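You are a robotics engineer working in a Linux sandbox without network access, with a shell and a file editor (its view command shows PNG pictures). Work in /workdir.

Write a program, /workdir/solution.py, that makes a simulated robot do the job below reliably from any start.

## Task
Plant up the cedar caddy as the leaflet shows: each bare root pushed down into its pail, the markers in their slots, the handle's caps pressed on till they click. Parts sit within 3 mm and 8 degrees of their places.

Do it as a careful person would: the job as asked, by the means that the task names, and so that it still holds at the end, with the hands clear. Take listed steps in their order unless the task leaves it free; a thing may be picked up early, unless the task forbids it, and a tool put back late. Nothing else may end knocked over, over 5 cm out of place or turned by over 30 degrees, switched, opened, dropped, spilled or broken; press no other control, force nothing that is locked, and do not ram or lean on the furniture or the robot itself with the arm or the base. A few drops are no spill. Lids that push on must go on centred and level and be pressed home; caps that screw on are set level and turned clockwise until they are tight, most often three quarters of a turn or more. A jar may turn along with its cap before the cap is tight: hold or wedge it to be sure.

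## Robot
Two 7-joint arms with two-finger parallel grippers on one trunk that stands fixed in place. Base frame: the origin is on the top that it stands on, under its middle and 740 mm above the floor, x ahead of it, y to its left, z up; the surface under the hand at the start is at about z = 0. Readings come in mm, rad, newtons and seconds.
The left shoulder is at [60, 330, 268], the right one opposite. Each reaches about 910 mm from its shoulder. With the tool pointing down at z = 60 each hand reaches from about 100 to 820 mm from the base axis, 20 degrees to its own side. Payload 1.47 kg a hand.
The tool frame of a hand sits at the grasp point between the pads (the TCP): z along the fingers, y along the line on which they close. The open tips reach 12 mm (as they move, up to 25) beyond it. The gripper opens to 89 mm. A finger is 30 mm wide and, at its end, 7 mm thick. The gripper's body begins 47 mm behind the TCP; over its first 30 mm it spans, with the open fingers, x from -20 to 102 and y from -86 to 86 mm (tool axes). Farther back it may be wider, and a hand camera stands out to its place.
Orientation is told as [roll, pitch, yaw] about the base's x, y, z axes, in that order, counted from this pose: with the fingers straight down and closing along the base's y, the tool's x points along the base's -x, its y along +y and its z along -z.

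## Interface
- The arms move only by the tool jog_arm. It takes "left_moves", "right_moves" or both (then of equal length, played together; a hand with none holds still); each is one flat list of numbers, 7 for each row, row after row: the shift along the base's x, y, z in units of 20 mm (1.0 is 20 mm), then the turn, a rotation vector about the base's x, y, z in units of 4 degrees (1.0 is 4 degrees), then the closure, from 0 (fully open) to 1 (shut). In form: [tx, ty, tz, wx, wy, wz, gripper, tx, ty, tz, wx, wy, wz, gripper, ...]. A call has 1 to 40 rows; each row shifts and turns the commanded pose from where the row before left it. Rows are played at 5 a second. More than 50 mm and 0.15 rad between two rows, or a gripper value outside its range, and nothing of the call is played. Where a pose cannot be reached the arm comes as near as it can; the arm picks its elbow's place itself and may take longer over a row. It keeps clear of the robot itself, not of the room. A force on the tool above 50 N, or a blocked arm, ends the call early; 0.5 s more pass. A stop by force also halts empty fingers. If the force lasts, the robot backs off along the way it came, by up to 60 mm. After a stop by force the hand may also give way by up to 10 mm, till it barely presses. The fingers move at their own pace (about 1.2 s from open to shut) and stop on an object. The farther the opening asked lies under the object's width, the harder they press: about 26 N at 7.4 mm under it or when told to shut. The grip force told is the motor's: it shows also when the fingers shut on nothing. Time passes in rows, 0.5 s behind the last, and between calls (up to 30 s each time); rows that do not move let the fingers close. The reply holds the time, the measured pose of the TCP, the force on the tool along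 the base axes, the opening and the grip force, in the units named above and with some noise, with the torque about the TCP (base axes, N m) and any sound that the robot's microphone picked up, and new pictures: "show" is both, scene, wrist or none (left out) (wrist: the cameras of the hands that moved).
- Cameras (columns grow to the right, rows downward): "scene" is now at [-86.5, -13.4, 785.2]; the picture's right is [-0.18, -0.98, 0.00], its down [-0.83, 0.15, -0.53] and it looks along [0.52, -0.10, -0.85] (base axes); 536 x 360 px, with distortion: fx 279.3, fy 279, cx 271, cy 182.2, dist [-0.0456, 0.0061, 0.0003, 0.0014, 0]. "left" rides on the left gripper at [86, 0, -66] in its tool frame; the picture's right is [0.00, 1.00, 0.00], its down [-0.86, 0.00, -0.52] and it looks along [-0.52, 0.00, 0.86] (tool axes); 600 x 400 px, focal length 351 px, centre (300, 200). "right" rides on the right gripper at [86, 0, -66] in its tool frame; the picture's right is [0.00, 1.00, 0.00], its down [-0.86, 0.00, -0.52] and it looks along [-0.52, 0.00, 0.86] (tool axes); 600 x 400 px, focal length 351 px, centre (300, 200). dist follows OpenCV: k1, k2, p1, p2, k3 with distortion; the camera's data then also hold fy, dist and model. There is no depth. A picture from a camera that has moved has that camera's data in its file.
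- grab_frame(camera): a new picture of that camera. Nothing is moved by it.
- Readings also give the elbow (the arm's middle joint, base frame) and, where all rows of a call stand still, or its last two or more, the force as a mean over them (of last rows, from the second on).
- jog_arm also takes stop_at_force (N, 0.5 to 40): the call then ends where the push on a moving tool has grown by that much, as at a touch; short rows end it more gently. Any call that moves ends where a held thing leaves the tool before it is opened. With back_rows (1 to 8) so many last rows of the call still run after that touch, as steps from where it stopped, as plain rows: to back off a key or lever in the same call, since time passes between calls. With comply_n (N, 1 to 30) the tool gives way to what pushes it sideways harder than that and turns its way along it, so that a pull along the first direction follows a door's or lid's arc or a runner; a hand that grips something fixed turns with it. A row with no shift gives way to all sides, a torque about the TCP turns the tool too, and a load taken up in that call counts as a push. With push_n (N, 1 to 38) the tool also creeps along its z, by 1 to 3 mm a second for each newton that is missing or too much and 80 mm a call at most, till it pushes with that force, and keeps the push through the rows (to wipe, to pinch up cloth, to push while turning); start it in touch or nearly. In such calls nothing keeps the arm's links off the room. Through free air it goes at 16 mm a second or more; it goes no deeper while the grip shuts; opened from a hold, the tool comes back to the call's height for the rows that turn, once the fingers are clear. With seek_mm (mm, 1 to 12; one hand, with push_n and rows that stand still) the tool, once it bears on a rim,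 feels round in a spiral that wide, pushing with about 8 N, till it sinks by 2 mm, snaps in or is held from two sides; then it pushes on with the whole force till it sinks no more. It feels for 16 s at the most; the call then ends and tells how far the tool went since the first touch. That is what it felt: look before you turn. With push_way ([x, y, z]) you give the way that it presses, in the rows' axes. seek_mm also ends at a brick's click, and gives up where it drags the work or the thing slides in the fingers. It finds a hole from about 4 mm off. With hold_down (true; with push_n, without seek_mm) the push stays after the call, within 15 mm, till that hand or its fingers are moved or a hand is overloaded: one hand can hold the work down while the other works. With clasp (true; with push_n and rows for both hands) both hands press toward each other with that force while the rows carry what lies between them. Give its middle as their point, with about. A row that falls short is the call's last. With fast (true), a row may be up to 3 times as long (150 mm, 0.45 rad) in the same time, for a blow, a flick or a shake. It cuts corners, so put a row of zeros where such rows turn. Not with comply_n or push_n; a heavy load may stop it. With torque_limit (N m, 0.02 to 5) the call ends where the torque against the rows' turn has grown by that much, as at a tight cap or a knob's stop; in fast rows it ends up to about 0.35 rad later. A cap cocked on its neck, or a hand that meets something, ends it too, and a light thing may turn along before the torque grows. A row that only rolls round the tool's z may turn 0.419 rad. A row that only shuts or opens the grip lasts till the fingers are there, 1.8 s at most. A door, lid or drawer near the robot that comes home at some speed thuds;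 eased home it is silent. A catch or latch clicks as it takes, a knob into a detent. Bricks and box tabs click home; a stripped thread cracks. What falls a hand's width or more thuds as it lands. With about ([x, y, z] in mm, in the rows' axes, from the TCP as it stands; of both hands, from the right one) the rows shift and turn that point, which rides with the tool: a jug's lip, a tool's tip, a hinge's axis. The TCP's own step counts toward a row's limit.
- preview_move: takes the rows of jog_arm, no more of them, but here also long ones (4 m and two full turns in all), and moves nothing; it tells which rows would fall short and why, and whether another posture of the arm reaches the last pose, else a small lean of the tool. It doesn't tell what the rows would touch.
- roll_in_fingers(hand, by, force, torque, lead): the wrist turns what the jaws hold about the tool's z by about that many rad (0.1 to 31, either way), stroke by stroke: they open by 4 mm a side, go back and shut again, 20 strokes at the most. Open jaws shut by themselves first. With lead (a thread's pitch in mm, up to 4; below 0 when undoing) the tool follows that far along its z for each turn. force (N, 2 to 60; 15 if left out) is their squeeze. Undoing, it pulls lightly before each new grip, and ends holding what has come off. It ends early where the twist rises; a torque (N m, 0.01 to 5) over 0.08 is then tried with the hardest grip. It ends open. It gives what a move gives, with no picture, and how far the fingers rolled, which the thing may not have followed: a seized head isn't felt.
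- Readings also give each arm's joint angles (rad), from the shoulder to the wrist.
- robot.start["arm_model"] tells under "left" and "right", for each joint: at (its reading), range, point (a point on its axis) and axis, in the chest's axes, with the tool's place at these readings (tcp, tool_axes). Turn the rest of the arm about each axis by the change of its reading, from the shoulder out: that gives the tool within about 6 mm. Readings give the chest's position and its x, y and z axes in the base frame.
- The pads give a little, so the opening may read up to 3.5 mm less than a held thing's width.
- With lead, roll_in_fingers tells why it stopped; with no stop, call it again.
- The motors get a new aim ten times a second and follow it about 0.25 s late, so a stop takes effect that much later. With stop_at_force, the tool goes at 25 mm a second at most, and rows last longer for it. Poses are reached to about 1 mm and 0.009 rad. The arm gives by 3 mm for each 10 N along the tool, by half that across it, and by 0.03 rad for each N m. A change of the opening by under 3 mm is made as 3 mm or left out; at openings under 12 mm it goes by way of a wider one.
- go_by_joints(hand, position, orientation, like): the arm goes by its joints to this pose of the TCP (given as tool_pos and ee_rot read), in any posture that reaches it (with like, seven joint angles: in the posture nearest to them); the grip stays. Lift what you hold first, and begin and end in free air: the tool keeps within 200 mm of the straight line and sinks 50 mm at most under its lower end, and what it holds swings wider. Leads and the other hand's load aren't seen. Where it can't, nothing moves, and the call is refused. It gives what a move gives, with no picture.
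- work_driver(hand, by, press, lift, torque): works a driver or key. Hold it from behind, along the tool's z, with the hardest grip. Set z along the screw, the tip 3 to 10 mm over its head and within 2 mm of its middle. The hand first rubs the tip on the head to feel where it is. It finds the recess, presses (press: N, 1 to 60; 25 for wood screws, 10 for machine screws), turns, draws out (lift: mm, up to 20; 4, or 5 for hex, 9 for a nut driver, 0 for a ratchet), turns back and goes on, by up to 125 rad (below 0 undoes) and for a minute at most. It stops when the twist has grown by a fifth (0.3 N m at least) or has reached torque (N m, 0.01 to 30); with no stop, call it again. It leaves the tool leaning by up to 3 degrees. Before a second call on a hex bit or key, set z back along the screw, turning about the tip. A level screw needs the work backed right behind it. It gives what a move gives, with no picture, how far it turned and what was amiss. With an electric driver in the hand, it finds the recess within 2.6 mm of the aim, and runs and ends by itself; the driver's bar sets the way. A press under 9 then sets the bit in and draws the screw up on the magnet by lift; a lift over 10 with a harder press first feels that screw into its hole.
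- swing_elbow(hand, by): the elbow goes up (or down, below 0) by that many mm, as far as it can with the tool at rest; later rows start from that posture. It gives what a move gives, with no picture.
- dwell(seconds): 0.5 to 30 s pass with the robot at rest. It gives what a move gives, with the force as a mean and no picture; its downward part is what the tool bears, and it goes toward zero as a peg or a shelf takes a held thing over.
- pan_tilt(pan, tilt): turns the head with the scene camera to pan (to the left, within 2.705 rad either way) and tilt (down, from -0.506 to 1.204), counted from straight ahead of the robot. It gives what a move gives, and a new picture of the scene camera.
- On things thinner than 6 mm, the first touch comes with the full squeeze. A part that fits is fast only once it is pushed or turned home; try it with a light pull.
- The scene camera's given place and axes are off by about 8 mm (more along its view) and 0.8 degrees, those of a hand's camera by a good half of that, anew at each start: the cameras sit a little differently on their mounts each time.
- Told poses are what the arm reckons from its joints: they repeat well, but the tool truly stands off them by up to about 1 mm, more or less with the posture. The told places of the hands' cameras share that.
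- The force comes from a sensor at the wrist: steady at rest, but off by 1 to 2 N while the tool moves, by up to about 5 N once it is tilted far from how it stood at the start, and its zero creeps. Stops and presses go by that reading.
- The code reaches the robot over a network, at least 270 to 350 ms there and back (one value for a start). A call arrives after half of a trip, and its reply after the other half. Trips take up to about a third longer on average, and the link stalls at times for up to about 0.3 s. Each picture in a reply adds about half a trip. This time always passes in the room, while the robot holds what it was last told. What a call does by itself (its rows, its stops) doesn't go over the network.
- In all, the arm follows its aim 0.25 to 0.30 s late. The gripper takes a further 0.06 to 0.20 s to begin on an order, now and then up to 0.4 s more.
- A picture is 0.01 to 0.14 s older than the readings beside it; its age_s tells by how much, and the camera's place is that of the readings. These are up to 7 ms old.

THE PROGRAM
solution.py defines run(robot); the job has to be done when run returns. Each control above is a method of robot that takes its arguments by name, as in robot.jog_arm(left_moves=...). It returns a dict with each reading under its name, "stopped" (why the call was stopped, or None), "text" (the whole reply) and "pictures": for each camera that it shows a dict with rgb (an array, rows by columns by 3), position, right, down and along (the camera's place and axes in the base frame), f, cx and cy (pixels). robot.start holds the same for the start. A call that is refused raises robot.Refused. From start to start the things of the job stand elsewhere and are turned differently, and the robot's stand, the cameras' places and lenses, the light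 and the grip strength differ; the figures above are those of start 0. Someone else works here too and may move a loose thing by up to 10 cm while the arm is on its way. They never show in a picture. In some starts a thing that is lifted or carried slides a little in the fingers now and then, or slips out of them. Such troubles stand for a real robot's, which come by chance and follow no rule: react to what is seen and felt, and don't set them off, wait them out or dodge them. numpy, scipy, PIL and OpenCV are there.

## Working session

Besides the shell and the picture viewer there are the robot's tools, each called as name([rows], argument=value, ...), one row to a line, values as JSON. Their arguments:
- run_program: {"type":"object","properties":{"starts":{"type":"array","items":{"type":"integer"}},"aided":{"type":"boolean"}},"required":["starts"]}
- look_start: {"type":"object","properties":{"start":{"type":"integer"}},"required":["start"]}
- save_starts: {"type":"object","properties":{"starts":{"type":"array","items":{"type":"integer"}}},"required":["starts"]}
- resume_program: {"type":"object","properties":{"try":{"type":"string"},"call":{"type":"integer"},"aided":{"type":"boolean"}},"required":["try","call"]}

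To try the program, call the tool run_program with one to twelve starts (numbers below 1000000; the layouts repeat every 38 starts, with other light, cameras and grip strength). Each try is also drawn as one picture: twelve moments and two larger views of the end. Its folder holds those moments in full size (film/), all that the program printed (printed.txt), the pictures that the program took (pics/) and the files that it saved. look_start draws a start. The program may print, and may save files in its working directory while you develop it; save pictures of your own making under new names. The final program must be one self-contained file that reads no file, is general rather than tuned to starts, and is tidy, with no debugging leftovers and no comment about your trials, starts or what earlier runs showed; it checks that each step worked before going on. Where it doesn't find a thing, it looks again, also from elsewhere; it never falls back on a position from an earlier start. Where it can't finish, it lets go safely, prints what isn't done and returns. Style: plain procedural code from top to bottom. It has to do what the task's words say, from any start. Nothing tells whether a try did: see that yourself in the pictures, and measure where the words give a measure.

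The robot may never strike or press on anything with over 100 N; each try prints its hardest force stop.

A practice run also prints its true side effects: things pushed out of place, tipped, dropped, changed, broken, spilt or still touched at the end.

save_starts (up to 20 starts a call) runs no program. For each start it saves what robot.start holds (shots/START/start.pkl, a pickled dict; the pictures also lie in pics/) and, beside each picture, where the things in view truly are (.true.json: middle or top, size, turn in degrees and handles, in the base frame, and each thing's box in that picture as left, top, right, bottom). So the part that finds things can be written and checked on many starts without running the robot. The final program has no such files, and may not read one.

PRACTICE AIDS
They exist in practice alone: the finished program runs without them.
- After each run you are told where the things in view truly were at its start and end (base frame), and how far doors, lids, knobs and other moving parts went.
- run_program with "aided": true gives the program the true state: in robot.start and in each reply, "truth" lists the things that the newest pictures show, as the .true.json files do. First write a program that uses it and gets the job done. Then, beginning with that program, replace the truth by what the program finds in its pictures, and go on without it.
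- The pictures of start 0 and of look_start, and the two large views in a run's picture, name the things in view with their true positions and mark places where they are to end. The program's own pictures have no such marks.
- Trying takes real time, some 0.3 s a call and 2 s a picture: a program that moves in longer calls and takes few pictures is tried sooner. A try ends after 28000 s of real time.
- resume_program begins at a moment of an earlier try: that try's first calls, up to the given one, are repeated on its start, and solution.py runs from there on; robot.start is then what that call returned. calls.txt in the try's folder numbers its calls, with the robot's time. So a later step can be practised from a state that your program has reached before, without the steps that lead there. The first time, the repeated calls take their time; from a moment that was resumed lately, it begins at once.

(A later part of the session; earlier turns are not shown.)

run_program(starts=[0,8,35], aided=true)

```text
start 0: the program ran to its end; ended at 183 s after 82 calls; force stops 0; side effects: pc pail2 is still touched; picture: runs/021_start0/film.png
truly, at the start (base frame, mm): small green pail middle [427.0, 229.0, 33.0], turned -164.0 degrees; green marker middle [475.0, 185.0, 40.0], turned -90.0 degrees; small yellow pail middle [300.0, 130.0, 33.0], turned -90.0 degrees; yellow marker middle [475.0, 45.0, 40.0], turned -90.0 degrees; small white pail middle [378.0, 110.0, 33.0], turned -176.0 degrees; white marker middle [475.0, 255.0, 40.0], turned -90.0 degrees; small blue pail middle [325.0, 302.0, 33.0], turned -90.0 degrees; blue marker middle [475.0, 115.0, 40.0], turned -90.0 degrees; handle bar middle [250.0, -90.0, 25.0], turned -90.0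 degrees; bare-root pale rosette middle [500.0, -263.0, 31.0], turned 176.0 degrees; bare-root blue rosette middle [371.0, -476.0, 31.0], turned -4.0 degrees; bare-root red rosette middle [512.0, -377.0, 17.0], turned -73.0 degrees; bare-root pink rosette middle [463.0, -475.0, 31.0], turned -54.0 degrees; wooden cap middle [259.0, -438.0, 19.0], turned 99.0 degrees; wooden cap middle [207.0, -120.0, 19.0], turned -87.0 degrees; cedar caddy middle [365.0, -90.0, 84.0], turned -90.0 degrees
truly, at the end (base frame, mm): small green pail middle [427.0, 229.0, 33.0], turned -164.0 degrees; green marker middle [475.0, 185.0, 40.0], turned -90.0 degrees; small yellow pail middle [300.0, 130.0, 33.0], turned -90.0 degrees; small white pail middle [377.0, -126.0, 108.0], turned -178.0 degrees; white marker middle [475.0, 255.0, 40.0], turned -90.0 degrees; small blue pail middle [325.0, 302.0, 33.0], turned -90.0 degrees; handle bar middle [250.0, -90.0, 25.0], turned -90.0 degrees; bare-root pale rosette middle [500.0, -263.0, 31.0], turned 176.0 degrees; bare-root blue rosette middle [371.0, -476.0, 31.0], turned -4.0 degrees; bare-root red rosette middle [512.0, -377.0, 17.0], turned -73.0 degrees; bare-root pink rosette middle [463.0, -475.0, 31.0], turned -54.0 degrees; wooden cap middle [259.0, -438.0, 19.0], turned 99.0 degrees; wooden cap middle [207.0, -120.0, 19.0], turned -87.0 degrees; cedar caddy middle [365.0, -90.0, 84.0], turned -90.0 degrees; planting board middle [365.0, -90.0, 18.0], turned -90.0 degrees; caddy leaflet middle [636.0, -90.0, 134.0], turned -90.0 degrees
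GIVEUP the white pail does not go into its hole
done ['look_round'] 82 calls 30 pics 189 s

start 8: the program ran to its end; ended at 578 s after 284 calls; force stops 0; side effects: none; picture: runs/021_start8/film.png
truly, at the start (base frame, mm): small green pail middle [529.0, 73.0, 33.0], turned 15.0 degrees; green marker middle [475.0, 85.0, 40.0], turned -90.0 degrees; small yellow pail middle [300.0, 30.0, 33.0], turned -90.0 degrees; yellow marker middle [475.0, -55.0, 40.0], turned -90.0 degrees; small white pail middle [390.0, 30.0, 33.0], turned -90.0 degrees; white marker middle [475.0, 155.0, 40.0], turned -90.0 degrees; small blue pail middle [343.0, 225.0, 30.0], turned -142.0 degrees; blue marker middle [475.0, 15.0, 40.0], turned -90.0 degrees; handle bar middle [178.0, -43.0, 7.0], turned -86.0 degrees; bare-root pale rosette middle [418.0, -414.0, 38.0], turned -90.0 degrees; bare-root blue rosette middle [486.0, -461.0, 31.0], turned 159.0 degrees; bare-root red rosette middle [469.0, -557.0, 17.0], turned -42.0 degrees; wooden cap middle [92.0, -245.0, 11.0], turned -76.0 degrees; wooden cap middle [275.0, -240.0, 19.0], turned -149.0 degrees; caddy leaflet middle [636.0, -190.0, 134.0], turned -90.0 degrees; cedar caddy middle [365.0, -190.0, 84.0], turned -90.0 degrees
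truly, at the end (base frame, mm): small green pail middle [375.0, -87.0, 41.0], turned 103.0 degrees; small yellow pail middle [375.0, -157.0, 42.0], turned -79.0 degrees; small white pail middle [376.0, -223.0, 41.0], turned 160.0 degrees; small blue pail middle [376.0, -291.0, 41.0], turned 94.0 degrees; handle bar middle [178.0, -43.0, 7.0], turned -86.0 degrees; bare-root blue rosette middle [486.0, -461.0, 31.0], turned 159.0 degrees; bare-root red rosette middle [469.0, -557.0, 17.0], turned -42.0 degrees; bare-root pink rosette middle [319.0, -583.0, 31.0], turned -135.0 degrees; wooden cap middle [92.0, -245.0, 11.0], turned -76.0 degrees; wooden cap middle [275.0, -240.0, 19.0], turned -149.0 degrees; cedar caddy middle [365.0, -190.0, 84.0], turned -90.0 degrees; planting board middle [365.0, -190.0, 18.0], turned -90.0 degrees
GIVEUP a pale rosette was not found
done ['seat_pails'] 284 calls 102 pics 603 s

start 35: the program ran to its end; ended at 494 s after 248 calls; force stops 0; side effects: pc plant0 is still touched; picture: runs/021_start35/film.png
truly, at the start (base frame, mm): small green pail middle [529.0, 175.0, 33.0], turned 89.0 degrees; green marker middle [475.0, 185.0, 40.0], turned -90.0 degrees; small yellow pail middle [300.0, 130.0, 33.0], turned -90.0 degrees; yellow marker middle [475.0, 45.0, 40.0], turned -90.0 degrees; small white pail middle [405.0, 122.0, 33.0], turned 139.0 degrees; white marker middle [475.0, 255.0, 40.0], turned -90.0 degrees; small blue pail middle [340.0, 236.0, 33.0], turned 81.0 degrees; blue marker middle [475.0, 115.0, 40.0], turned -90.0 degrees; handle bar middle [151.0, -120.0, 7.0], turned 93.0 degrees; bare-root pale rosette middle [295.0, -491.0, 31.0], turned -17.0 degrees; bare-root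 blue rosette middle [404.0, -448.0, 17.0], turned 144.0 degrees; bare-root red rosette middle [509.0, -229.0, 17.0], turned -6.0 degrees; bare-root pink rosette middle [484.0, -387.0, 31.0], turned 169.0 degrees; wooden cap middle [217.0, -398.0, 19.0], turned 22.0 degrees; cedar caddy middle [365.0, -90.0, 84.0], turned -90.0 degrees; planting board middle [365.0, -90.0, 18.0], turned -90.0 degrees
truly, at the end (base frame, mm): small green pail middle [376.0, 11.0, 41.0], turned 27.0 degrees; green marker middle [475.0, 185.0, 40.0], turned -90.0 degrees; small yellow pail middle [376.0, -57.0, 41.0], turned -129.0 degrees; yellow marker middle [475.0, 45.0, 40.0], turned -90.0 degrees; small white pail middle [376.0, -124.0, 41.0], turned 100.0 degrees; white marker middle [475.0, 255.0, 40.0], turned -90.0 degrees; small blue pail middle [375.0, -191.0, 41.0], turned 31.0 degrees; blue marker middle [475.0, 115.0, 40.0], turned -90.0 degrees; handle bar middle [151.0, -120.0, 7.0], turned 93.0 degrees; bare-root pale rosette middle [376.0, 15.0, 124.0], turned -176.0 degrees; bare-root blue rosette middle [404.0, -448.0, 17.0], turned 144.0 degrees; bare-root red rosette middle [509.0, -229.0, 17.0], turned -6.0 degrees; bare-root pink rosette middle [484.0, -387.0, 31.0], turned 169.0 degrees; wooden cap middle [217.0, -398.0, 19.0], turned 22.0 degrees; wooden cap middle [187.0, -441.0, 11.0], turned 78.0 degrees; cedar caddy middle [365.0, -90.0, 84.0], turned -90.0 degrees
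GIVEUP the pale rosette does not go into its pail
done ['seat_pails'] 248 calls 88 pics 555 s
```

```bash
cd /workdir && ls && ls src runs && wc -l src/*.py && for s in 0 8 35; do echo "=== $s"; cut -c1-200 runs/021_start$s/debug.txt | tail -45; done
```

```text
ba0.py
build.py
cal0.npy
collect_old.py
dat.py
dev.py
exlib.py
g.py
lay.py
mont.py
ov.py
pics
runs
shots
solution.py
src
start0
t_a.py
t_cal.py
t_col.py
t_crop2.py
t_crop3.py
t_crops.py
t_dim.py
t_find.py
t_find2.py
t_fit.py
t_fit2.py
t_fit3.py
t_fp.py
t_prof.py
t_rng.py
tab.py
vis.py
runs:
002_start1
004_start0
005_start0
006_start0
007_start0
008_start0
009_start0
010_start0
011_start2
012_start0
013_start0
014_start0
015_start0
016_start0
017_start0
018_start2
018_start32
018_start8
019_start10
019_start22
019_start24
019_start25
019_start26
019_start29
019_start3
019_start35
019_start37
019_start7
020_start2
020_start3
020_start8
021_start0
021_start35
021_start8

src:
a_head.py
b_move.py
c_see.py
d_find.py
e_fit.py
f_plan.py
g_look.py
h_pails.py
i_rosettes.py
x_dev.py
   27 src/a_head.py
  187 src/b_move.py
  202 src/c_see.py
  147 src/d_find.py
  199 src/e_fit.py
  130 src/f_plan.py
  223 src/g_look.py
   81 src/h_pails.py
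  195 src/i_rosettes.py
   46 src/x_dev.py
 1437 total
=== 0
#48 t121 l [364.9 -90.3 -0. ] ((pai None [377. 111.] 7.38) (pai None [426. 229.] 4.00) (pai None [299. 131.] 3.49) (pai None [324. 304.] 2.72) (ros pale [ 500. -265.] 4.16) (ros blue [ 372. -478.] 2.2
#48 checkpoint look_round
#55 t136 l pail white [377.3 110.6 51. ] 8.97 -22 | F [ 0.  0.1 -0.2] gap 88.7 0.1  
#58 t144 l there 1.02 [ 1.7 -2.  3.5] | F [0. 0.1 0. ] gap 67.9 0.3  
#67 t162 l pail down [-0.6 -0.7 20.1] 12.91 [-5.5 -0. 20.3] [ 0.5 -0.  -0.87] | F [-0.1 0. -0.2] gap 54.2 17.4  stopped in row 4 (left hand): the force on the too
#74 t172 l pail down [ 0.1 -0.1 19.6] 12.82 [-5.8 -0. 20.1] [ 0.49 0.  -0.87] | F [-0.1 0. -0.4] gap 54.2 18.1  stopped in row 4 (left hand): the force on the too
#81 t182 l pail down [-0.2 -1.1 18.9] 13.27 [-6. -0. 20.3] [ 0.48 0.  -0.88] | F [ 0.  0.1 -0.8] gap 54.2 17.3  stopped in row 4 (left hand): the force on the too
GIVEUP the white pail does not go into its hole
=== 8
#48 t126 l [ 365.5 -189.5  0. ] ((pai None [389. 30.] 8.28) (pai None [301. 32.] 4.34) (pai None [344. 232.] 2.58) (pai None [529. 75.] 0.63) (ros pale [ 421. -418.] 3.99) (ros blue [ 488. -460.] 3.71
#48 checkpoint look_round
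#55 t142 l pail white [389.4 30.3 52.3] 13.04 0 | F [ 0.1 0.2 -0.1] gap 88.9 0.1  
#58 t150 l there 0.76 [-0.57 -0.25 -1. ] | F [0.1 0.2 0.1] gap 67.9 0.1  
#68 t172 l pail down [-0.36 0.01 0.75] 9.94 [ 0. -0. 13.2] [ 0.05 0.  -1. ] | F [-0.5 -0.5 -0.1] gap 53.9 24.4  
#74 t182 l seated [1. 0.4 1.2] | F [-0.2 0.1 0.3] gap 67.9 0.1  
#81 t192 l pail yellow [299.6 30.3 50.9] 19.89 0 | F [-0.4 0.3 0.6] gap 67.9 0.0  
#84 t200 l there 0.82 [ 0.  0.3 -1.2] | F [-0.2 0.5 0. ] gap 67.9 0.1  
#93 t218 l pail down [-0.  0.2 1.1] 10.35 [-1.9 -0. 12.8] [-0. -0. -1.] | F [-1.1 1.8 -1. ] gap 53.9 24.1  
#99 t228 l seated [-0. -0.9 1.7] | F [-0.3 0.2 0.4] gap 67.5 0.1  
#106 t240 l pail blue [342.9 229.8 47.8] 36.98 -12 | F [-0.1 0.5 -0.1] gap 67.5 0.2  
#109 t247 l there 0.78 [0.1 1.6 0.8] | F [-0.2 0.5 0.4] gap 67.5 0.0  
#118 t267 l pail down [-0.15 -0.5  0.58] 9.33 [-1.4 -0. 15.6] [ 0.27 0.  -0.96] | F [-0.6 -0.3 0.3] gap 54.2 27.0  
#124 t277 l seated [ 0.94 0.44 -0.21] | F [0. 0.3 0.3] gap 67.9 0.1  
#131 t288 l pail green [530.1 74.3 51.8] 20.56 -12 | F [-0.1 0.4 0.4] gap 67.9 0.1  
#134 t294 l there 0.81 [-0.51 -0.56 0.51] | F [-0.1 0.4 0.4] gap 67.9 0.1  
#143 t314 l pail down [-0.1 0.1 1.9] 8.69 [-3.5 -0. 17.2] [ 0.22 0.  -0.97] | F [-0.5 0.2 -0.9] gap 54.2 26.9  
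#149 t324 l seated [-0.51 0.84 0.49] | F [-0.1 0.3 0.5] gap 67.9 0.0  
#149 checkpoint seat_pails
#157 t340 r rosette pale [ 421.5 -413.7  53. ] [0. 0. 1.] (8.00 0 29.93 47.93) | F [ 0. -0.5 -0.6] gap 88.9 0.0  
#160 t347 r there 0.85 | F [-0.2 -0.4 0.1] gap 48.3 0.0  
#162 STOP stopped in row 4 (right hand): the held thing left the tool; the commanded pose is now the
#163 STOP stopped in row 4 (right hand): the held thing left the tool; the commanded pose is now the
#163 t355 r gripped | F [-0.1 -0.4 0.3] gap 31.5 8.6  stopped in row 4 (right hand): the held thing left
#164 STOP stopped in row 6 (right hand): the held thing left the tool; the commanded pose is now the
#165 t361 r lost | F [-0.3 -0.5 -0.2] gap 28.0 0.2  
#172 t370 r rosette pale [ 428.6 -416.4  53.8] [0. 0. 1.] (8.76 0 18.50 36.50) | F [ 0. -0.3 -0.5] gap 28.0 0.0  
#175 t377 r there 0.78 | F [-0.2 -0.3 -0.2] gap 36.0 0.0  
#176 t380 r no grip | F [-0.2 -0.5 -0.2] gap 36.0 0.1  
#185 t392 r rosette pale [ 426.8 -416.5  52.2] [0. 0. 1.] (7.21 0 14.86 32.86) | F [ 0.1 -0.3 -0.6] gap 36.0 0.1  
#188 t399 r there 0.72 | F [-0.2 -0.3 -0.3] gap 33.2 0.1  
#190 t403 r not reached | F [-0.1 -0.4 -0.3] gap 33.2 0.1  
#197 t412 r rosette pale [ 426. -417.2  53.3] [0. 0. 1.] (8.26 0 14.41 32.41) | F [-0.1 -0.4 -0.4] gap 33.2 0.1  
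#200 t419 r there 0.66 | F [-0.3 -0.3 -0.2] gap 33.2 0.1  
#201 t421 r not reached | F [-0.5 -0.5 -0.7] gap 33.2 0.0  
#208 t430 r rosette pale [ 425.8 -417.5  49.5] [0. 0. 1.] (4.49 0 12.28 30.28) | F [ 0.2 -0.3 -0.5] gap 33.2 0.0  
#211 t437 r there 0.55 | F [-0.2 -0.3 -0.3] gap 30.1 0.0  
#212 t439 r not reached | F [ 0.1 -0.4 -0.4] gap 30.1 0.0  
#219 t449 r rosette pale [ 425.7 -418.  50.1] [0. 0. 1.] (5.08 0 15.91 33.91) | F [ 0.1 -0.5 -0.4] gap 30.1 0.0  
#222 t455 r there 0.66 | F [ 0. -0.3 -0.5] gap 33.9 0.1  
#223 t459 r no grip | F [ 0. -0.4 -0.6] gap 33.9 0.0  
#232 t471 r rosette pale [ 431.9 -418.8  61.3] [0. 0. 1.] (16.29 0 11.50 29.50) | F [ 0.1 -0.4 -0.7] gap 33.9 0.2  
#235 t479 r there 0.65 | F [ 0. -0.5 -0.3] gap 29.0 0.0  
#236 t481 r not reached | F [ 0. -0.6 -0.1] gap 29.0 0.1  
GIVEUP a pale rosette was not found
=== 35
#48 t120 l [364.9 -89.8  0. ] ((pai None [404. 122.] 8.54) (pai None [339. 236.] 4.46) (pai None [299. 131.] 3.02) (pai None [529. 175.] 2.16) (ros pale [ 293. -489.] 1.65) (ros blue [ 403. -455.] 1.1
#48 checkpoint look_round
#55 t135 l pail white [404.3 122.4 52.8] 13.79 0 | F [-0.1 -0.4 0.3] gap 88.8 0.0  
#58 t143 l there 0.80 [ 0.32 -0.37 -0.69] | F [-0.2 -0.1 -0.1] gap 68.0 0.2  
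#67 t159 l seated False | F [ 0.1 -0.6 -0.4] gap 68.0 0.0  
#80 t179 l pail white [389.4 190.4 52.6] 18.98 0 | F [-0.1 -0.4 0.2] gap 68.0 0.0  
#83 t186 l there 0.80 [-0.01 0.37 -0.88] | F [ 0. -0.4 -0.2] gap 68.0 0.0  
#92 t204 l pail down [ 0.4 -0.9 4.9] 9.54 [ 1.1 0. 12.8] [ 0.05 0.  -1. ] | F [ 0.1 -0.5 0.2] gap 54.4 16.7  stopped in row 6 (left hand): the force on the too
#98 t214 l seated [0.91 0.36 0.35] | F [ 0.1 -0.5 0.3] gap 68.0 0.1  
#105 t224 l pail blue [339.5 236.  51.3] 36.97 -12 | F [ 0.1 -0.2 0. ] gap 68.0 0.0  
#108 t231 l there 0.81 [-0.05 0.26 0.3 ] | F [-0.1 -0.1 0.1] gap 68.0 0.2  
#119 t253 l pail down [-0.2 0.4 1.1] 11.14 [-4.2 -0. 15.5] [ 0.17 -0.  -0.99] | F [-0.7 0.8 -0.7] gap 54.4 16.8  
#125 t263 l seated [-0.38 0.46 0.48] | F [ 0.3 -0.4 0.3] gap 68.0 0.0  
#132 t273 l pail yellow [299.7 130.3 50.9] 14.59 0 | F [ 0. -0.5 0.1] gap 68.0 0.1  
#135 t280 l there 0.88 [-0.1 -0.08 -0.15] | F [ 0.1 0.1 -0.4] gap 68.0 0.0  
#145 t299 l pail down [-0.14 -0.21 0.98] 9.51 [-0.8 -0. 12.1] [ 0.01 0.  -1. ] | F [-0.3 -0.2 -0.9] gap 54.0 16.7  
#151 t308 l seated [ 0.8 -0.8 1.3] | F [-0.1 -0.2 -0.1] gap 68.0 0.0  
#158 t318 l pail green [528. 175.2 52.2] 16.69 22 | F [ 0. -0.1 0.4] gap 68.0 0.0  
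#161 t324 l there 0.82 [-0.1 0. -1.9] | F [ 0.3 0.2 -1. ] gap 68.0 0.0  
#170 t343 l pail down [-0.25 -0.56 0.67] 11.26 [ 3. -0. 18.] [-0.35 0.  -0.94] | F [ 0.  0. -0.7] gap 54.0 15.6  
#176 t352 l seated [ 0.68 -0.61 0.71] | F [ 0. -0.4 0.2] gap 68.4 0.1  
#176 checkpoint seat_pails
#184 t366 r rosette pale [ 297. -487.3  45.7] [0. 0. 1.] (22.08 0 29.99 47.99) | F [ 0. -0.3 0.3] gap 88.8 0.1  
#187 t375 r there 0.85 | F [ 0. -0.2 0.1] gap 47.6 0.0  
#190 t382 r gripped | F [-0.3 -0.3 1. ] gap 30.0 3.2  
#202 t410 r  view [ 2.9 3.5 16.7] [-0.15 0.04 -0.99] 1.14 | F [-0.4 -0.2 0.1] gap 30.0 3.1  
#202 t410 r  view [ 0.3 2.4 16.5] [-0.07 -0.08 -0.99] 0.82 | F [-0.4 -0.2 0.1] gap 30.0 3.1  
#202 t410 r  view [ 3.1 2.7 15.6] [ 0.09 0.06 -0.99] 0.94 | F [-0.4 -0.2 0.1] gap 30.0 3.1  
#202 t410 r  view [-5.1 -2.2 15.2] [ 0.06 -0.  -1. ] 1.35 | F [-0.4 -0.2 0.1] gap 30.0 3.1  
#202 t410 r root [ 0.6 3.5 15.8] [ 0.01 0.13 -0.99] nominal [ 0.  0. 15.6] offset [ 0.97 -0.25 -0.14] miss [-0.1 0.4 -0.3 1.7 0.1 0.6 0.9 1.2 -0.2 -0.5 -0.4 -0.6 0. -1.4 5. -0.5] | F [-0.4 -0.2 0.1] g
#210 t420 r hole False slid [ 0.6 -2.5] room 7.47 yaw [  7.5  0.6 -119.5] | F [-0.4 -0.3 -0.1] gap 30.0 2.9  
#221 t447 r  view [ 0.6 3.5 16. ] [-0.04 0.14 -0.99] 1.24 | F [-0.4 -0.2 -0.1] gap 30.0 2.8  
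#221 t447 r  view [ 4.2 6.1 16.5] [ 0.02 -0.08 -1. ] 0.78 | F [-0.4 -0.2 -0.1] gap 30.0 2.8  
#221 t447 r  view [ 0.3 4.9 15.6] [ 0.01 0.11 -0.99] 0.86 | F [-0.4 -0.2 -0.1] gap 30.0 2.8  
#221 t447 r  view [-5.2 1.3 16.4] [-0.03 0.07 -1. ] 1.25 | F [-0.4 -0.2 -0.1] gap 30.0 2.8  
#221 t447 r root [ 2.3 3. 16. ] [ 0.04 0.09 -0.99] nominal [ 0.6 3.5 15.8] offset [ 0.3 -0.8 0. ] miss [-2.3 -0.4 0.5 -0.4 0.4 0.4 -0.5 1.5 -0.2 -0.9 0.3 -0.7 -0.1 0.4 0.1 1.2] | F [-0.4 -0.2 -0.1] ga
#229 t457 r hole False slid [ 1.2 -4.9] room 8.35 yaw [  5.5  2.4 -120.1] | F [-0.4 -0.3 0. ] gap 30.0 3.3  
#240 t484 r  view [ 6.1 3.8 15.8] [-0.1  0.01 -0.99] 1.11 | F [-0.2 -0.1 -0.2] gap 30.0 3.0  
#240 t484 r  view [ 1.2 3.6 16.3] [-0.06 0.04 -1. ] 0.78 | F [-0.2 -0.1 -0.2] gap 30.0 3.0  
#240 t484 r  view [ 0.1 4.2 16.2] [-0.06 0.07 -1. ] 1.03 | F [-0.2 -0.1 -0.2] gap 30.0 3.0  
#240 t484 r  view [-1.7 -2. 15.4] [ 0.14 -0.04 -0.99] 1.37 | F [-0.2 -0.1 -0.2] gap 30.0 3.0  
#240 t484 r root [ 0.4 2. 16. ] [-0.04 0.04 -1. ] nominal [ 2.3 3. 16. ] offset [ 0.9 -1.1 0. ] miss [-0.1 -1.2 -0.3 0.  0.2 0.5 0.7 0.7 -0.1 0.2 -0.4 0.3 -0. -2.1 4.2 -0.8] | F [-0.2 -0.1 -0.2] gap 3
#248 t494 r hole False slid [ 1.3 -4.4] room 9.40 yaw [  2.8  -2.5 -100.3] | F [-0.2 -0.2 -0.1] gap 29.6 2.8  
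GIVEUP the pale rosette does not go into its pail
```

```bash
cd /workdir && cat src/a_head.py src/b_move.py src/c_see.py
```

```text
import cv2
import numpy as np
from scipy import ndimage
from scipy.optimize import least_squares
from scipy.spatial.transform import Rotation

HANDS = ("left", "right")
SHOULDER = {"left": np.array([60.0, 330.0]), "right": np.array([60.0, -330.0])}
UP = np.array([0.0, 0.0, 1.0])
FINGERS_DOWN = np.diag([-1.0, 1.0, -1.0])
CAMERA_AT = np.array([86.0, 0.0, -66.0])
CAMERA_ALONG = np.array([-0.5172, 0.0, 0.8559])
OPEN = 89.0
SAFE_Z = 250.0

# The caddy's frame: x away from the robot, y to the left, origin on the table under its middle.
PLACES_Y = (102.0, 34.0, -34.0, -102.0)
PAIL_X, SLOT_X, DECK_Z, MAT_Z, SOIL_Z = 10.0, -40.0, 42.0, 8.0, 58.5
RACK_PLACES = [(110.0, y, 60.0) for y in (135.0, 205.0, 275.0, 345.0)]
PEG_TOPS = [(10.0, 150.0, 159.0), (10.0, -150.0, 159.0)]
STAND_HOLES = [(x, y, 36.0) for x in (-35.0, 55.0) for y in (-225.0, -310.0)]

# What the leaflet shows in these four places, from left to right.
PAILS = MARKERS = ("green", "yellow", "white", "blue")
ROSETTES = ("pale", "blue", "red", "pink")

state = {}


# ---------------------------------------------------------------- moving the arms

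def unit(v):
    return np.asarray(v, float) / max(np.linalg.norm(v), 1e-9)


def rotation(vector):
    return Rotation.from_rotvec(vector).as_matrix()


def rotvec(R):
    return Rotation.from_matrix(R).as_rotvec()


def swing(a, b):
    """The shortest rotation that takes the direction a to the direction b."""
    about = np.cross(a, b)
    if np.linalg.norm(about) < 1e-7 and np.dot(a, b) < 0:
        return rotation(np.pi * unit(np.cross(a, (0.6, 0.8, 0.1))))
    return rotation(unit(about) * np.arctan2(np.linalg.norm(about), np.dot(a, b)))


def angle(a, b):
    return np.degrees(np.arctan2(np.linalg.norm(np.cross(a, b)), np.dot(a, b)))


def facing(yaw, pitch=0.0, roll=0.0):
    """Tool axes for angles in degrees; a positive pitch lifts the camera's side of the hand."""
    return Rotation.from_euler("xyz", [roll, pitch, yaw], degrees=True).as_matrix() @ FINGERS_DOWN


def tip_reach(gap):
    """How far the fingertips stand beyond the TCP at this opening."""
    return np.sqrt(55.0 ** 2 - (35.465 - (OPEN - gap) / 2) ** 2) - 30.04


def reading(hand, name):
    return np.array(state["reply"][hand + "_" + name], float)


def pose(hand):
    return reading(hand, "tool_pos"), facing(*np.degrees(reading(hand, "ee_rot"))[::-1])


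def rows_for(hand, poses, step=48.0):
    p0, R0 = state["aim"][hand]
    rows = []
    for p, R in poses:
        turn = rotvec(R @ R0.T)
        n = int(np.ceil(max(np.linalg.norm(p - p0) / step, np.linalg.norm(turn) / 0.145, 0.01)))
        rows += [[*((p - p0) / n / 20), *(np.degrees(turn) / n / 4), state["closure"][hand]]] * n
        p0, R0 = p, R
    return rows


def play(hand, poses, step=48.0, still=0, **options):
    """Moves through the poses; False if the call was stopped on the way."""
    rows = rows_for(hand, poses, step) + [[0.0] * 6 + [state["closure"][hand]]] * still
    for i in range(0, len(rows), 40):
        moves = {hand + "_moves": [float(v) for row in rows[i:i + 40] for v in row]}
        state["reply"] = reply = state["robot"].jog_arm(**moves, **options)
        state["heard"] += str(reply.get("heard", ""))
        if reply["stopped"] or "push_n" in options:
            state["aim"][hand] = pose(hand)
        if reply["stopped"]:
            return False
    if poses and "push_n" not in options:
        state["aim"][hand] = poses[-1]
    return True


def shift(hand, by, **options):
    p, R = state["aim"][hand]
    return play(hand, [(p + by, R)], **options)


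def set_gap(hand, gap, still=2):
    state["closure"][hand] = float(np.clip(1 - gap / OPEN, 0, 1))
    play(hand, [], still=still)


def polar(hand, p, R):
    """A pose as bearing, radius and height from the shoulder, wrist turn and lean."""
    out = p[:2] - SHOULDER[hand]
    bearing = np.arctan2(out[1], out[0])
    lean = swing(-UP, R[:, 2])
    upright = lean.T @ R
    wrist = (np.arctan2(-upright[1, 0], -upright[0, 0]) - bearing) % (2 * np.pi)
    return np.array([bearing, np.linalg.norm(out), p[2], wrist, *(rotation(-bearing * UP) @ rotvec(lean))[:2]])


def unpolar(hand, q):
    p = np.array([*(SHOULDER[hand] + q[1] * np.array([np.cos(q[0]), np.sin(q[0])])), q[2]])
    return p, rotation(q[0] * UP) @ rotation([q[4], q[5], 0]) @ facing(np.degrees(q[3]))


def route(hand, p, R, height=SAFE_Z):
    """Up to a safe height, round the shoulder without winding the wrist past its stop, and down."""
    p0, R0 = state["aim"][hand]
    a, b = polar(hand, p0, R0), polar(hand, p, R)
    a[2], b[2] = max(a[2], height), max(b[2], height)
    d = b - a
    length = np.linalg.norm([d[0] * max(a[1], b[1]), d[1], d[2]])
    n = int(np.ceil(max(length / 46, np.linalg.norm([d[0] + d[3], d[4], d[5]]) / 0.135, 1)))
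    return [unpolar(hand, a + d * i / n) for i in range(n + 1)] + [(p, R)]


def travel(hand, p, R, height=SAFE_Z, still=1):
    """True if the hand got there."""
    state["aim"][hand] = pose(hand)
    played = play(hand, route(hand, p, R, height), still=still)
    q, Q = pose(hand)
    if np.linalg.norm(q - p) > 4 or np.linalg.norm(rotvec(Q @ R.T)) > 0.04:
        state["aim"][hand] = q, Q
        return False
    return played


def reachable(hand, poses):
    """Asks the robot whether it could go to the first of these poses and on through the others."""
    way = route(hand, *poses[0])
    way = way[:-2:max(1, len(way) // 12)] + way[-2:] + poses[1:]
    p0, R0 = state["aim"][hand]
    rows = []
    for p, R in way:
        rows += [*((p - p0) / 20), *(np.degrees(rotvec(R @ R0.T)) / 4), state["closure"][hand]]
        p0, R0 = p, R
    try:
        reply = state["robot"].preview_move(**{hand + "_moves": [float(v) for v in rows]})
    except state["robot"].Refused:
        return False
    return hand + " hand would fall short" not in reply


def park(hand):
    side = 1 if hand == "left" else -1
    p, R = np.array([230.0, 600.0 * side, 330.0]), facing(180 + 58 * side)
    if np.linalg.norm(pose(hand)[0] - p) > 10:
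        travel(hand, p, R)


def other(hand):
    return HANDS[1 - HANDS.index(hand)]


def force(hand):
    return reading(hand, "ft_force")


def lower(hand, p, R, limit):
    """A slow straight move that ends at a touch; True if nothing was touched."""
    return play(hand, [(p, R)], step=8, still=1, stop_at_force=limit)


def push_down(hand, lowest, most, step):
    """Goes down in small steps and gives way sideways, till this height, this force or a snap; gives the force."""
    play(hand, [], still=3)
    zero, heard = force(hand), len(state["heard"])
    for _ in range(45):
        load, left = force(hand) - zero, pose(hand)[0][2] - lowest
        if left < 0.4 or load[2] > most or "snap" in state["heard"][heard:]:
            break
        if not shift(hand, (0.15 * load[0], 0.15 * load[1], -min(step, left + 0.3)), still=3):
            break
    return force(hand)[2] - zero[2]


def settle(hand, p, R, point=np.zeros(3), tolerance=0.35):
    """Comes down to a pose from above, again and again, till the tool's point is there despite the joints' play."""
    goal, aim = p + R @ point, p.copy()
    for _ in range(6):
        play(hand, [(aim + UP * up, R) for up in (20, 12, 6, 2, 0)], still=1)
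        q, Q = pose(hand)
        error = goal - (q + Q @ point)
        if np.linalg.norm(error[:2]) < tolerance and abs(error[2]) < 1.2:
            break
        aim = aim + error
    return error


def begin(robot):
    state.update(robot=robot, reply=robot.start, heard="", things=[], placed=[], not_there=[], grey={})
    state["fix"] = {hand: np.zeros(7) for hand in HANDS}
    state["aim"] = {hand: pose(hand) for hand in HANDS}
    state["closure"] = {hand: float(np.clip(1 - reading(hand, "finger_gap") / 88.7, 0, 1)) for hand in HANDS}


# ---------------------------------------------------------------- pictures

def prepare(hand, taken, gap):
    """A picture with its camera's data, and a mask of what the fingers leave free."""
    axes = Rotation.from_matrix(np.array([taken["right"], taken["down"], taken["along"]]).T).as_matrix()
    rgb = taken["rgb"].astype(np.float32)
    free = np.ones(rgb.shape[:2], np.uint8)
    middle = np.array([taken["cx"], taken["cy"]]) - 0.5
    in_tool = np.array([[0, 1, 0], [-CAMERA_ALONG[2], 0, CAMERA_ALONG[0]], CAMERA_ALONG])
    for side in (-1, 1):
        corners = np.array([[x, side * (gap / 2 + y), z] for x in (-18, 18)
                            for y, z in ((-3, tip_reach(gap) + 3), (12, tip_reach(gap) + 3), (-3, -35), (30, -35))])
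        seen = (corners - CAMERA_AT) @ in_tool.T
        cv2.fillConvexPoly(free, cv2.convexHull((seen[:, :2] / seen[:, 2:] * taken["f"] + middle).astype(np.int32)), 0)
    return {"hand": hand, "rgb": rgb, "free": free, "at": np.array(taken["position"], float), "axes": axes,
            "f": taken["f"], "middle": middle}


def take_picture(hand):
    pic = prepare(hand, state["robot"].grab_frame(camera=hand)["pictures"][hand], reading(hand, "finger_gap"))
    p, R = pose(other(hand))
    return dict(pic, other=p - 60 * R[:, 2])


def view_from(hand, place, yaw, pitch):
    """A picture with the hand's camera at this place, or as near to it as the arm gets."""
    R = facing(yaw, pitch)
    travel(hand, np.asarray(place, float) - R @ CAMERA_AT, R, height=200, still=2)
    return take_picture(hand)


def camera(pic, fix=None):
    """Place, axes and focal length of the picture's camera, with its mounting error taken out."""
    fix = state["fix"][pic["hand"]] if fix is None else fix
    return pic["at"] + pic["axes"] @ fix[:3], pic["axes"] @ rotation(np.radians(fix[3:6])), pic["f"] * (1 + fix[6] / 100)


def project(pic, points, fix=None):
    at, axes, f = camera(pic, fix)
    seen = (np.asarray(points, float) - at) @ axes
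    return seen[..., :2] / np.maximum(seen[..., 2:], 1.0) * f + pic["middle"]


def rays(pic, pixels):
    at, axes, f = camera(pic)
    flat = (np.asarray(pixels, float) - pic["middle"]) / f
    way = np.concatenate([flat, np.ones(flat.shape[:-1] + (1,))], -1) @ axes.T
    return at, way / np.linalg.norm(way, axis=-1, keepdims=True)


def at_height(pic, pixels, z):
    at, way = rays(pic, pixels)
    return at + way * (z - at[2]) / np.minimum(way[..., 2:], -0.01)


def sample(image, pixels, border=cv2.BORDER_REPLICATE):
    flat = np.asarray(pixels, np.float32).reshape(-1, pixels.shape[-2], 2)
    values = cv2.remap(image, flat, None, cv2.INTER_LINEAR, borderMode=border)
    return values.reshape(pixels.shape[:-1] + image.shape[2:])


def visible(pic, points):
    return sample(pic["free"], project(pic, np.atleast_2d(points)), cv2.BORDER_CONSTANT) > 0


def plane_grid(centre, half, step, axes=np.eye(3)):
    """Points of a square patch round the centre; rows run along the first axis, columns along the second."""
    ticks = np.arange(-round(half / step), round(half / step) + 1) * step
    return centre + ticks[:, None, None] * axes[:, 0] + ticks[None, :, None] * axes[:, 1]


def triangulate(pics, pixels):
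    """The point nearest to the rays through these pixels, and by how far they miss it."""
    lines = [rays(pic, pixel) for pic, pixel in zip(pics, pixels)]
    across = [np.eye(3) - np.outer(way, way) for _, way in lines]
    point = np.linalg.lstsq(sum(across), sum(a @ at for a, (at, _) in zip(across, lines)), rcond=None)[0]
    return point, max(np.linalg.norm(a @ (point - at)) for a, (at, _) in zip(across, lines))


def outflow(patch, step, blur=0.4, softness=0.08):
    """Summed over a shape, this tells how much of its outline is an edge that is darker inside."""
    smooth = ndimage.gaussian_filter(patch, blur / step)
    slope = np.array(np.gradient(smooth, step)) / (ndimage.gaussian_filter(patch, 5 * blur / step) + 8)
    slope /= np.hypot(np.hypot(*slope), softness)
    return ((np.gradient(slope[0], step, axis=0) + np.gradient(slope[1], step, axis=1)) * step ** 2).astype(np.float32)


def stencil(shape, step):
    """A disc (radius,) or an oblong (half length, half width), weighted by the length of its outline."""
    x, y, _ = np.abs(plane_grid(np.zeros(3), max(shape) + step, step)).transpose(2, 0, 1)
    if len(shape) == 1:
        inside, outline = shape[0] - np.hypot(x, y), 2 * np.pi * shape[0]
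    else:
        inside, outline = np.minimum(shape[0] - x, shape[1] - y), 4 * sum(shape)
    return (np.clip(inside / step + 0.5, 0, 1) / outline).astype(np.float32)


def locate(pic, centre, shape, reach, axes=np.eye(3), darker=1):
    """Finds a flat shape near where it is expected; gives its place in its own plane and how clear it is."""
    step = 0.25 if max(shape) + reach < 20 else 0.5
    grid = plane_grid(centre, max(shape) + reach + 2, step, axes)
    patch = sample(pic["rgb"], project(pic, grid)) @ np.float32([0.5, 0.35, 0.15])
    flow = darker * outflow(patch, step, softness=0.2) * visible(pic, grid)
    score = cv2.filter2D(flow, -1, stencil(shape, step), borderType=cv2.BORDER_CONSTANT)
    score[np.linalg.norm(grid - centre, axis=2) > reach] = -1
    best = np.unravel_index(score.argmax(), score.shape)
    weight = np.maximum(score - 0.9 * score[best], 0) * (np.linalg.norm(grid - grid[best], axis=2) < 1.5) + 1e-12
    place = np.tensordot(weight, grid, 2) / weight.sum()
    around = plane_grid(place, max(shape) + 1, max(shape) + 1, axes)
    return place, float(score[best]) * visible(pic, around).all()


def find_mark(pics, near, shape, reach, axes=np.eye(3)):
    """The place of a dark flat shape from two or more pictures, or None."""
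    found = [(pic, *locate(pic, near, shape, reach, axes)) for pic in pics]
    found = [(pic, project(pic, place)) for pic, place, score in found if score > 0.55]
    if len(found) < 2:
        return None
    point, miss = triangulate(*zip(*found))
    return point if miss < 1.2 else None


# ---------------------------------------------------------------- the caddy

def caddy_axes(frame=None):
    return rotation((state["caddy"] if frame is None else frame)[2] * UP)


def on_caddy(points, frame=None):
    frame = state["caddy"] if frame is None else frame
    return np.asarray(points, float) @ caddy_axes(frame).T + [frame[0], frame[1], 0.0]


def caddy_local(points):
    return (np.asarray(points, float) - on_caddy(np.zeros(3))) @ caddy_axes()


def ground(points):
    """The height of the board or of the bare table under these points."""
    return MAT_Z * (np.abs(caddy_local(points)[..., :2]) < (165, 400)).all(-1)


def search_caddy(pic):
    """The row of four round holes with its slots: gives x, y and turn of the caddy, or None."""
    step, best = 1.5, (0.3, None)
    centre = at_height(pic, pic["middle"], DECK_Z)
    grid = plane_grid(centre, 420, step)
    flow = outflow(sample(pic["rgb"], project(pic, grid))[..., 0], step, 1.2, 0.04) * visible(pic, grid)
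    holes = cv2.filter2D(flow, -1, stencil((24.5,), step))
    slots = ndimage.maximum_filter(cv2.filter2D(flow, -1, stencil((2.0, 6.0), step)), 3)
    for turn in np.radians(np.arange(-30, 30.1, 1.5)):
        total = 0
        for score, x in ((holes, PAIL_X), (slots, SLOT_X)):
            spots = np.round(on_caddy([[x, y, 0] for y in PLACES_Y], (0, 0, turn)) / step).astype(int)
            total = total + np.sort([np.roll(score, -spot[:2], (0, 1)) for spot in spots], 0)[:3].mean(0) / 2
        if total.max() > best[0]:
            best = total.max(), np.array([*grid[np.unravel_index(total.argmax(), total.shape)][:2], turn])
    return best[1]


def landmarks(pics, reach, holes=True):
    """The slots and open holes that the pictures show, as (picture, place on the caddy, pixel)."""
    marks = [((SLOT_X, y, DECK_Z), (2.0, 6.0)) for y in PLACES_Y] + [(hole, (5.0,)) for hole in STAND_HOLES]
    marks += [((PAIL_X, y, DECK_Z), (24.5,)) for y in PLACES_Y if holes]
    found = []
    for pic in pics:
        for place, shape in marks:
            if visible(pic, on_caddy(place)).all():
                point, score = locate(pic, on_caddy(place), shape, reach, caddy_axes())
                if score > 0.6:
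                    found.append((pic, np.array(place), project(pic, point), score))
    return found


def calibrate(hand, pics):
    """Fits the caddy's place and the camera's mounting error to views from several sides."""
    spread = np.array([4, 4, 4, 0.5, 0.5, 0.5, 0.5])
    for reach in (10, 4, 3):
        found = landmarks(pics, reach)
        if len(found) < 20:
            return False

        def misses(x):
            return np.concatenate([project(pic, on_caddy(place, x[:3]), x[3:]) - pixel for pic, place, pixel, _ in found]
                                  + [0.3 * x[3:] / spread])

        fit = least_squares(misses, np.r_[state["caddy"], state["fix"][hand]], loss="soft_l1", f_scale=0.4)
        state["caddy"], state["fix"][hand] = fit.x[:3], fit.x[3:]
    return np.median(np.abs(fit.fun)) < 0.7


def follow_caddy(pics):
    """The board may slide: sets its place anew from the slots and holes that these pictures show."""
    found = landmarks(pics, 4)
    if len(found) >= 4:
        def misses(frame):
            return np.concatenate([project(pic, on_caddy(place, frame)) - pixel for pic, place, pixel, _ in found]
                                  + [(frame - state["caddy"]) * (0.1, 0.1, 100)])

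        state["caddy"] = least_squares(misses, state["caddy"], loss="soft_l1", f_scale=0.4).x
```

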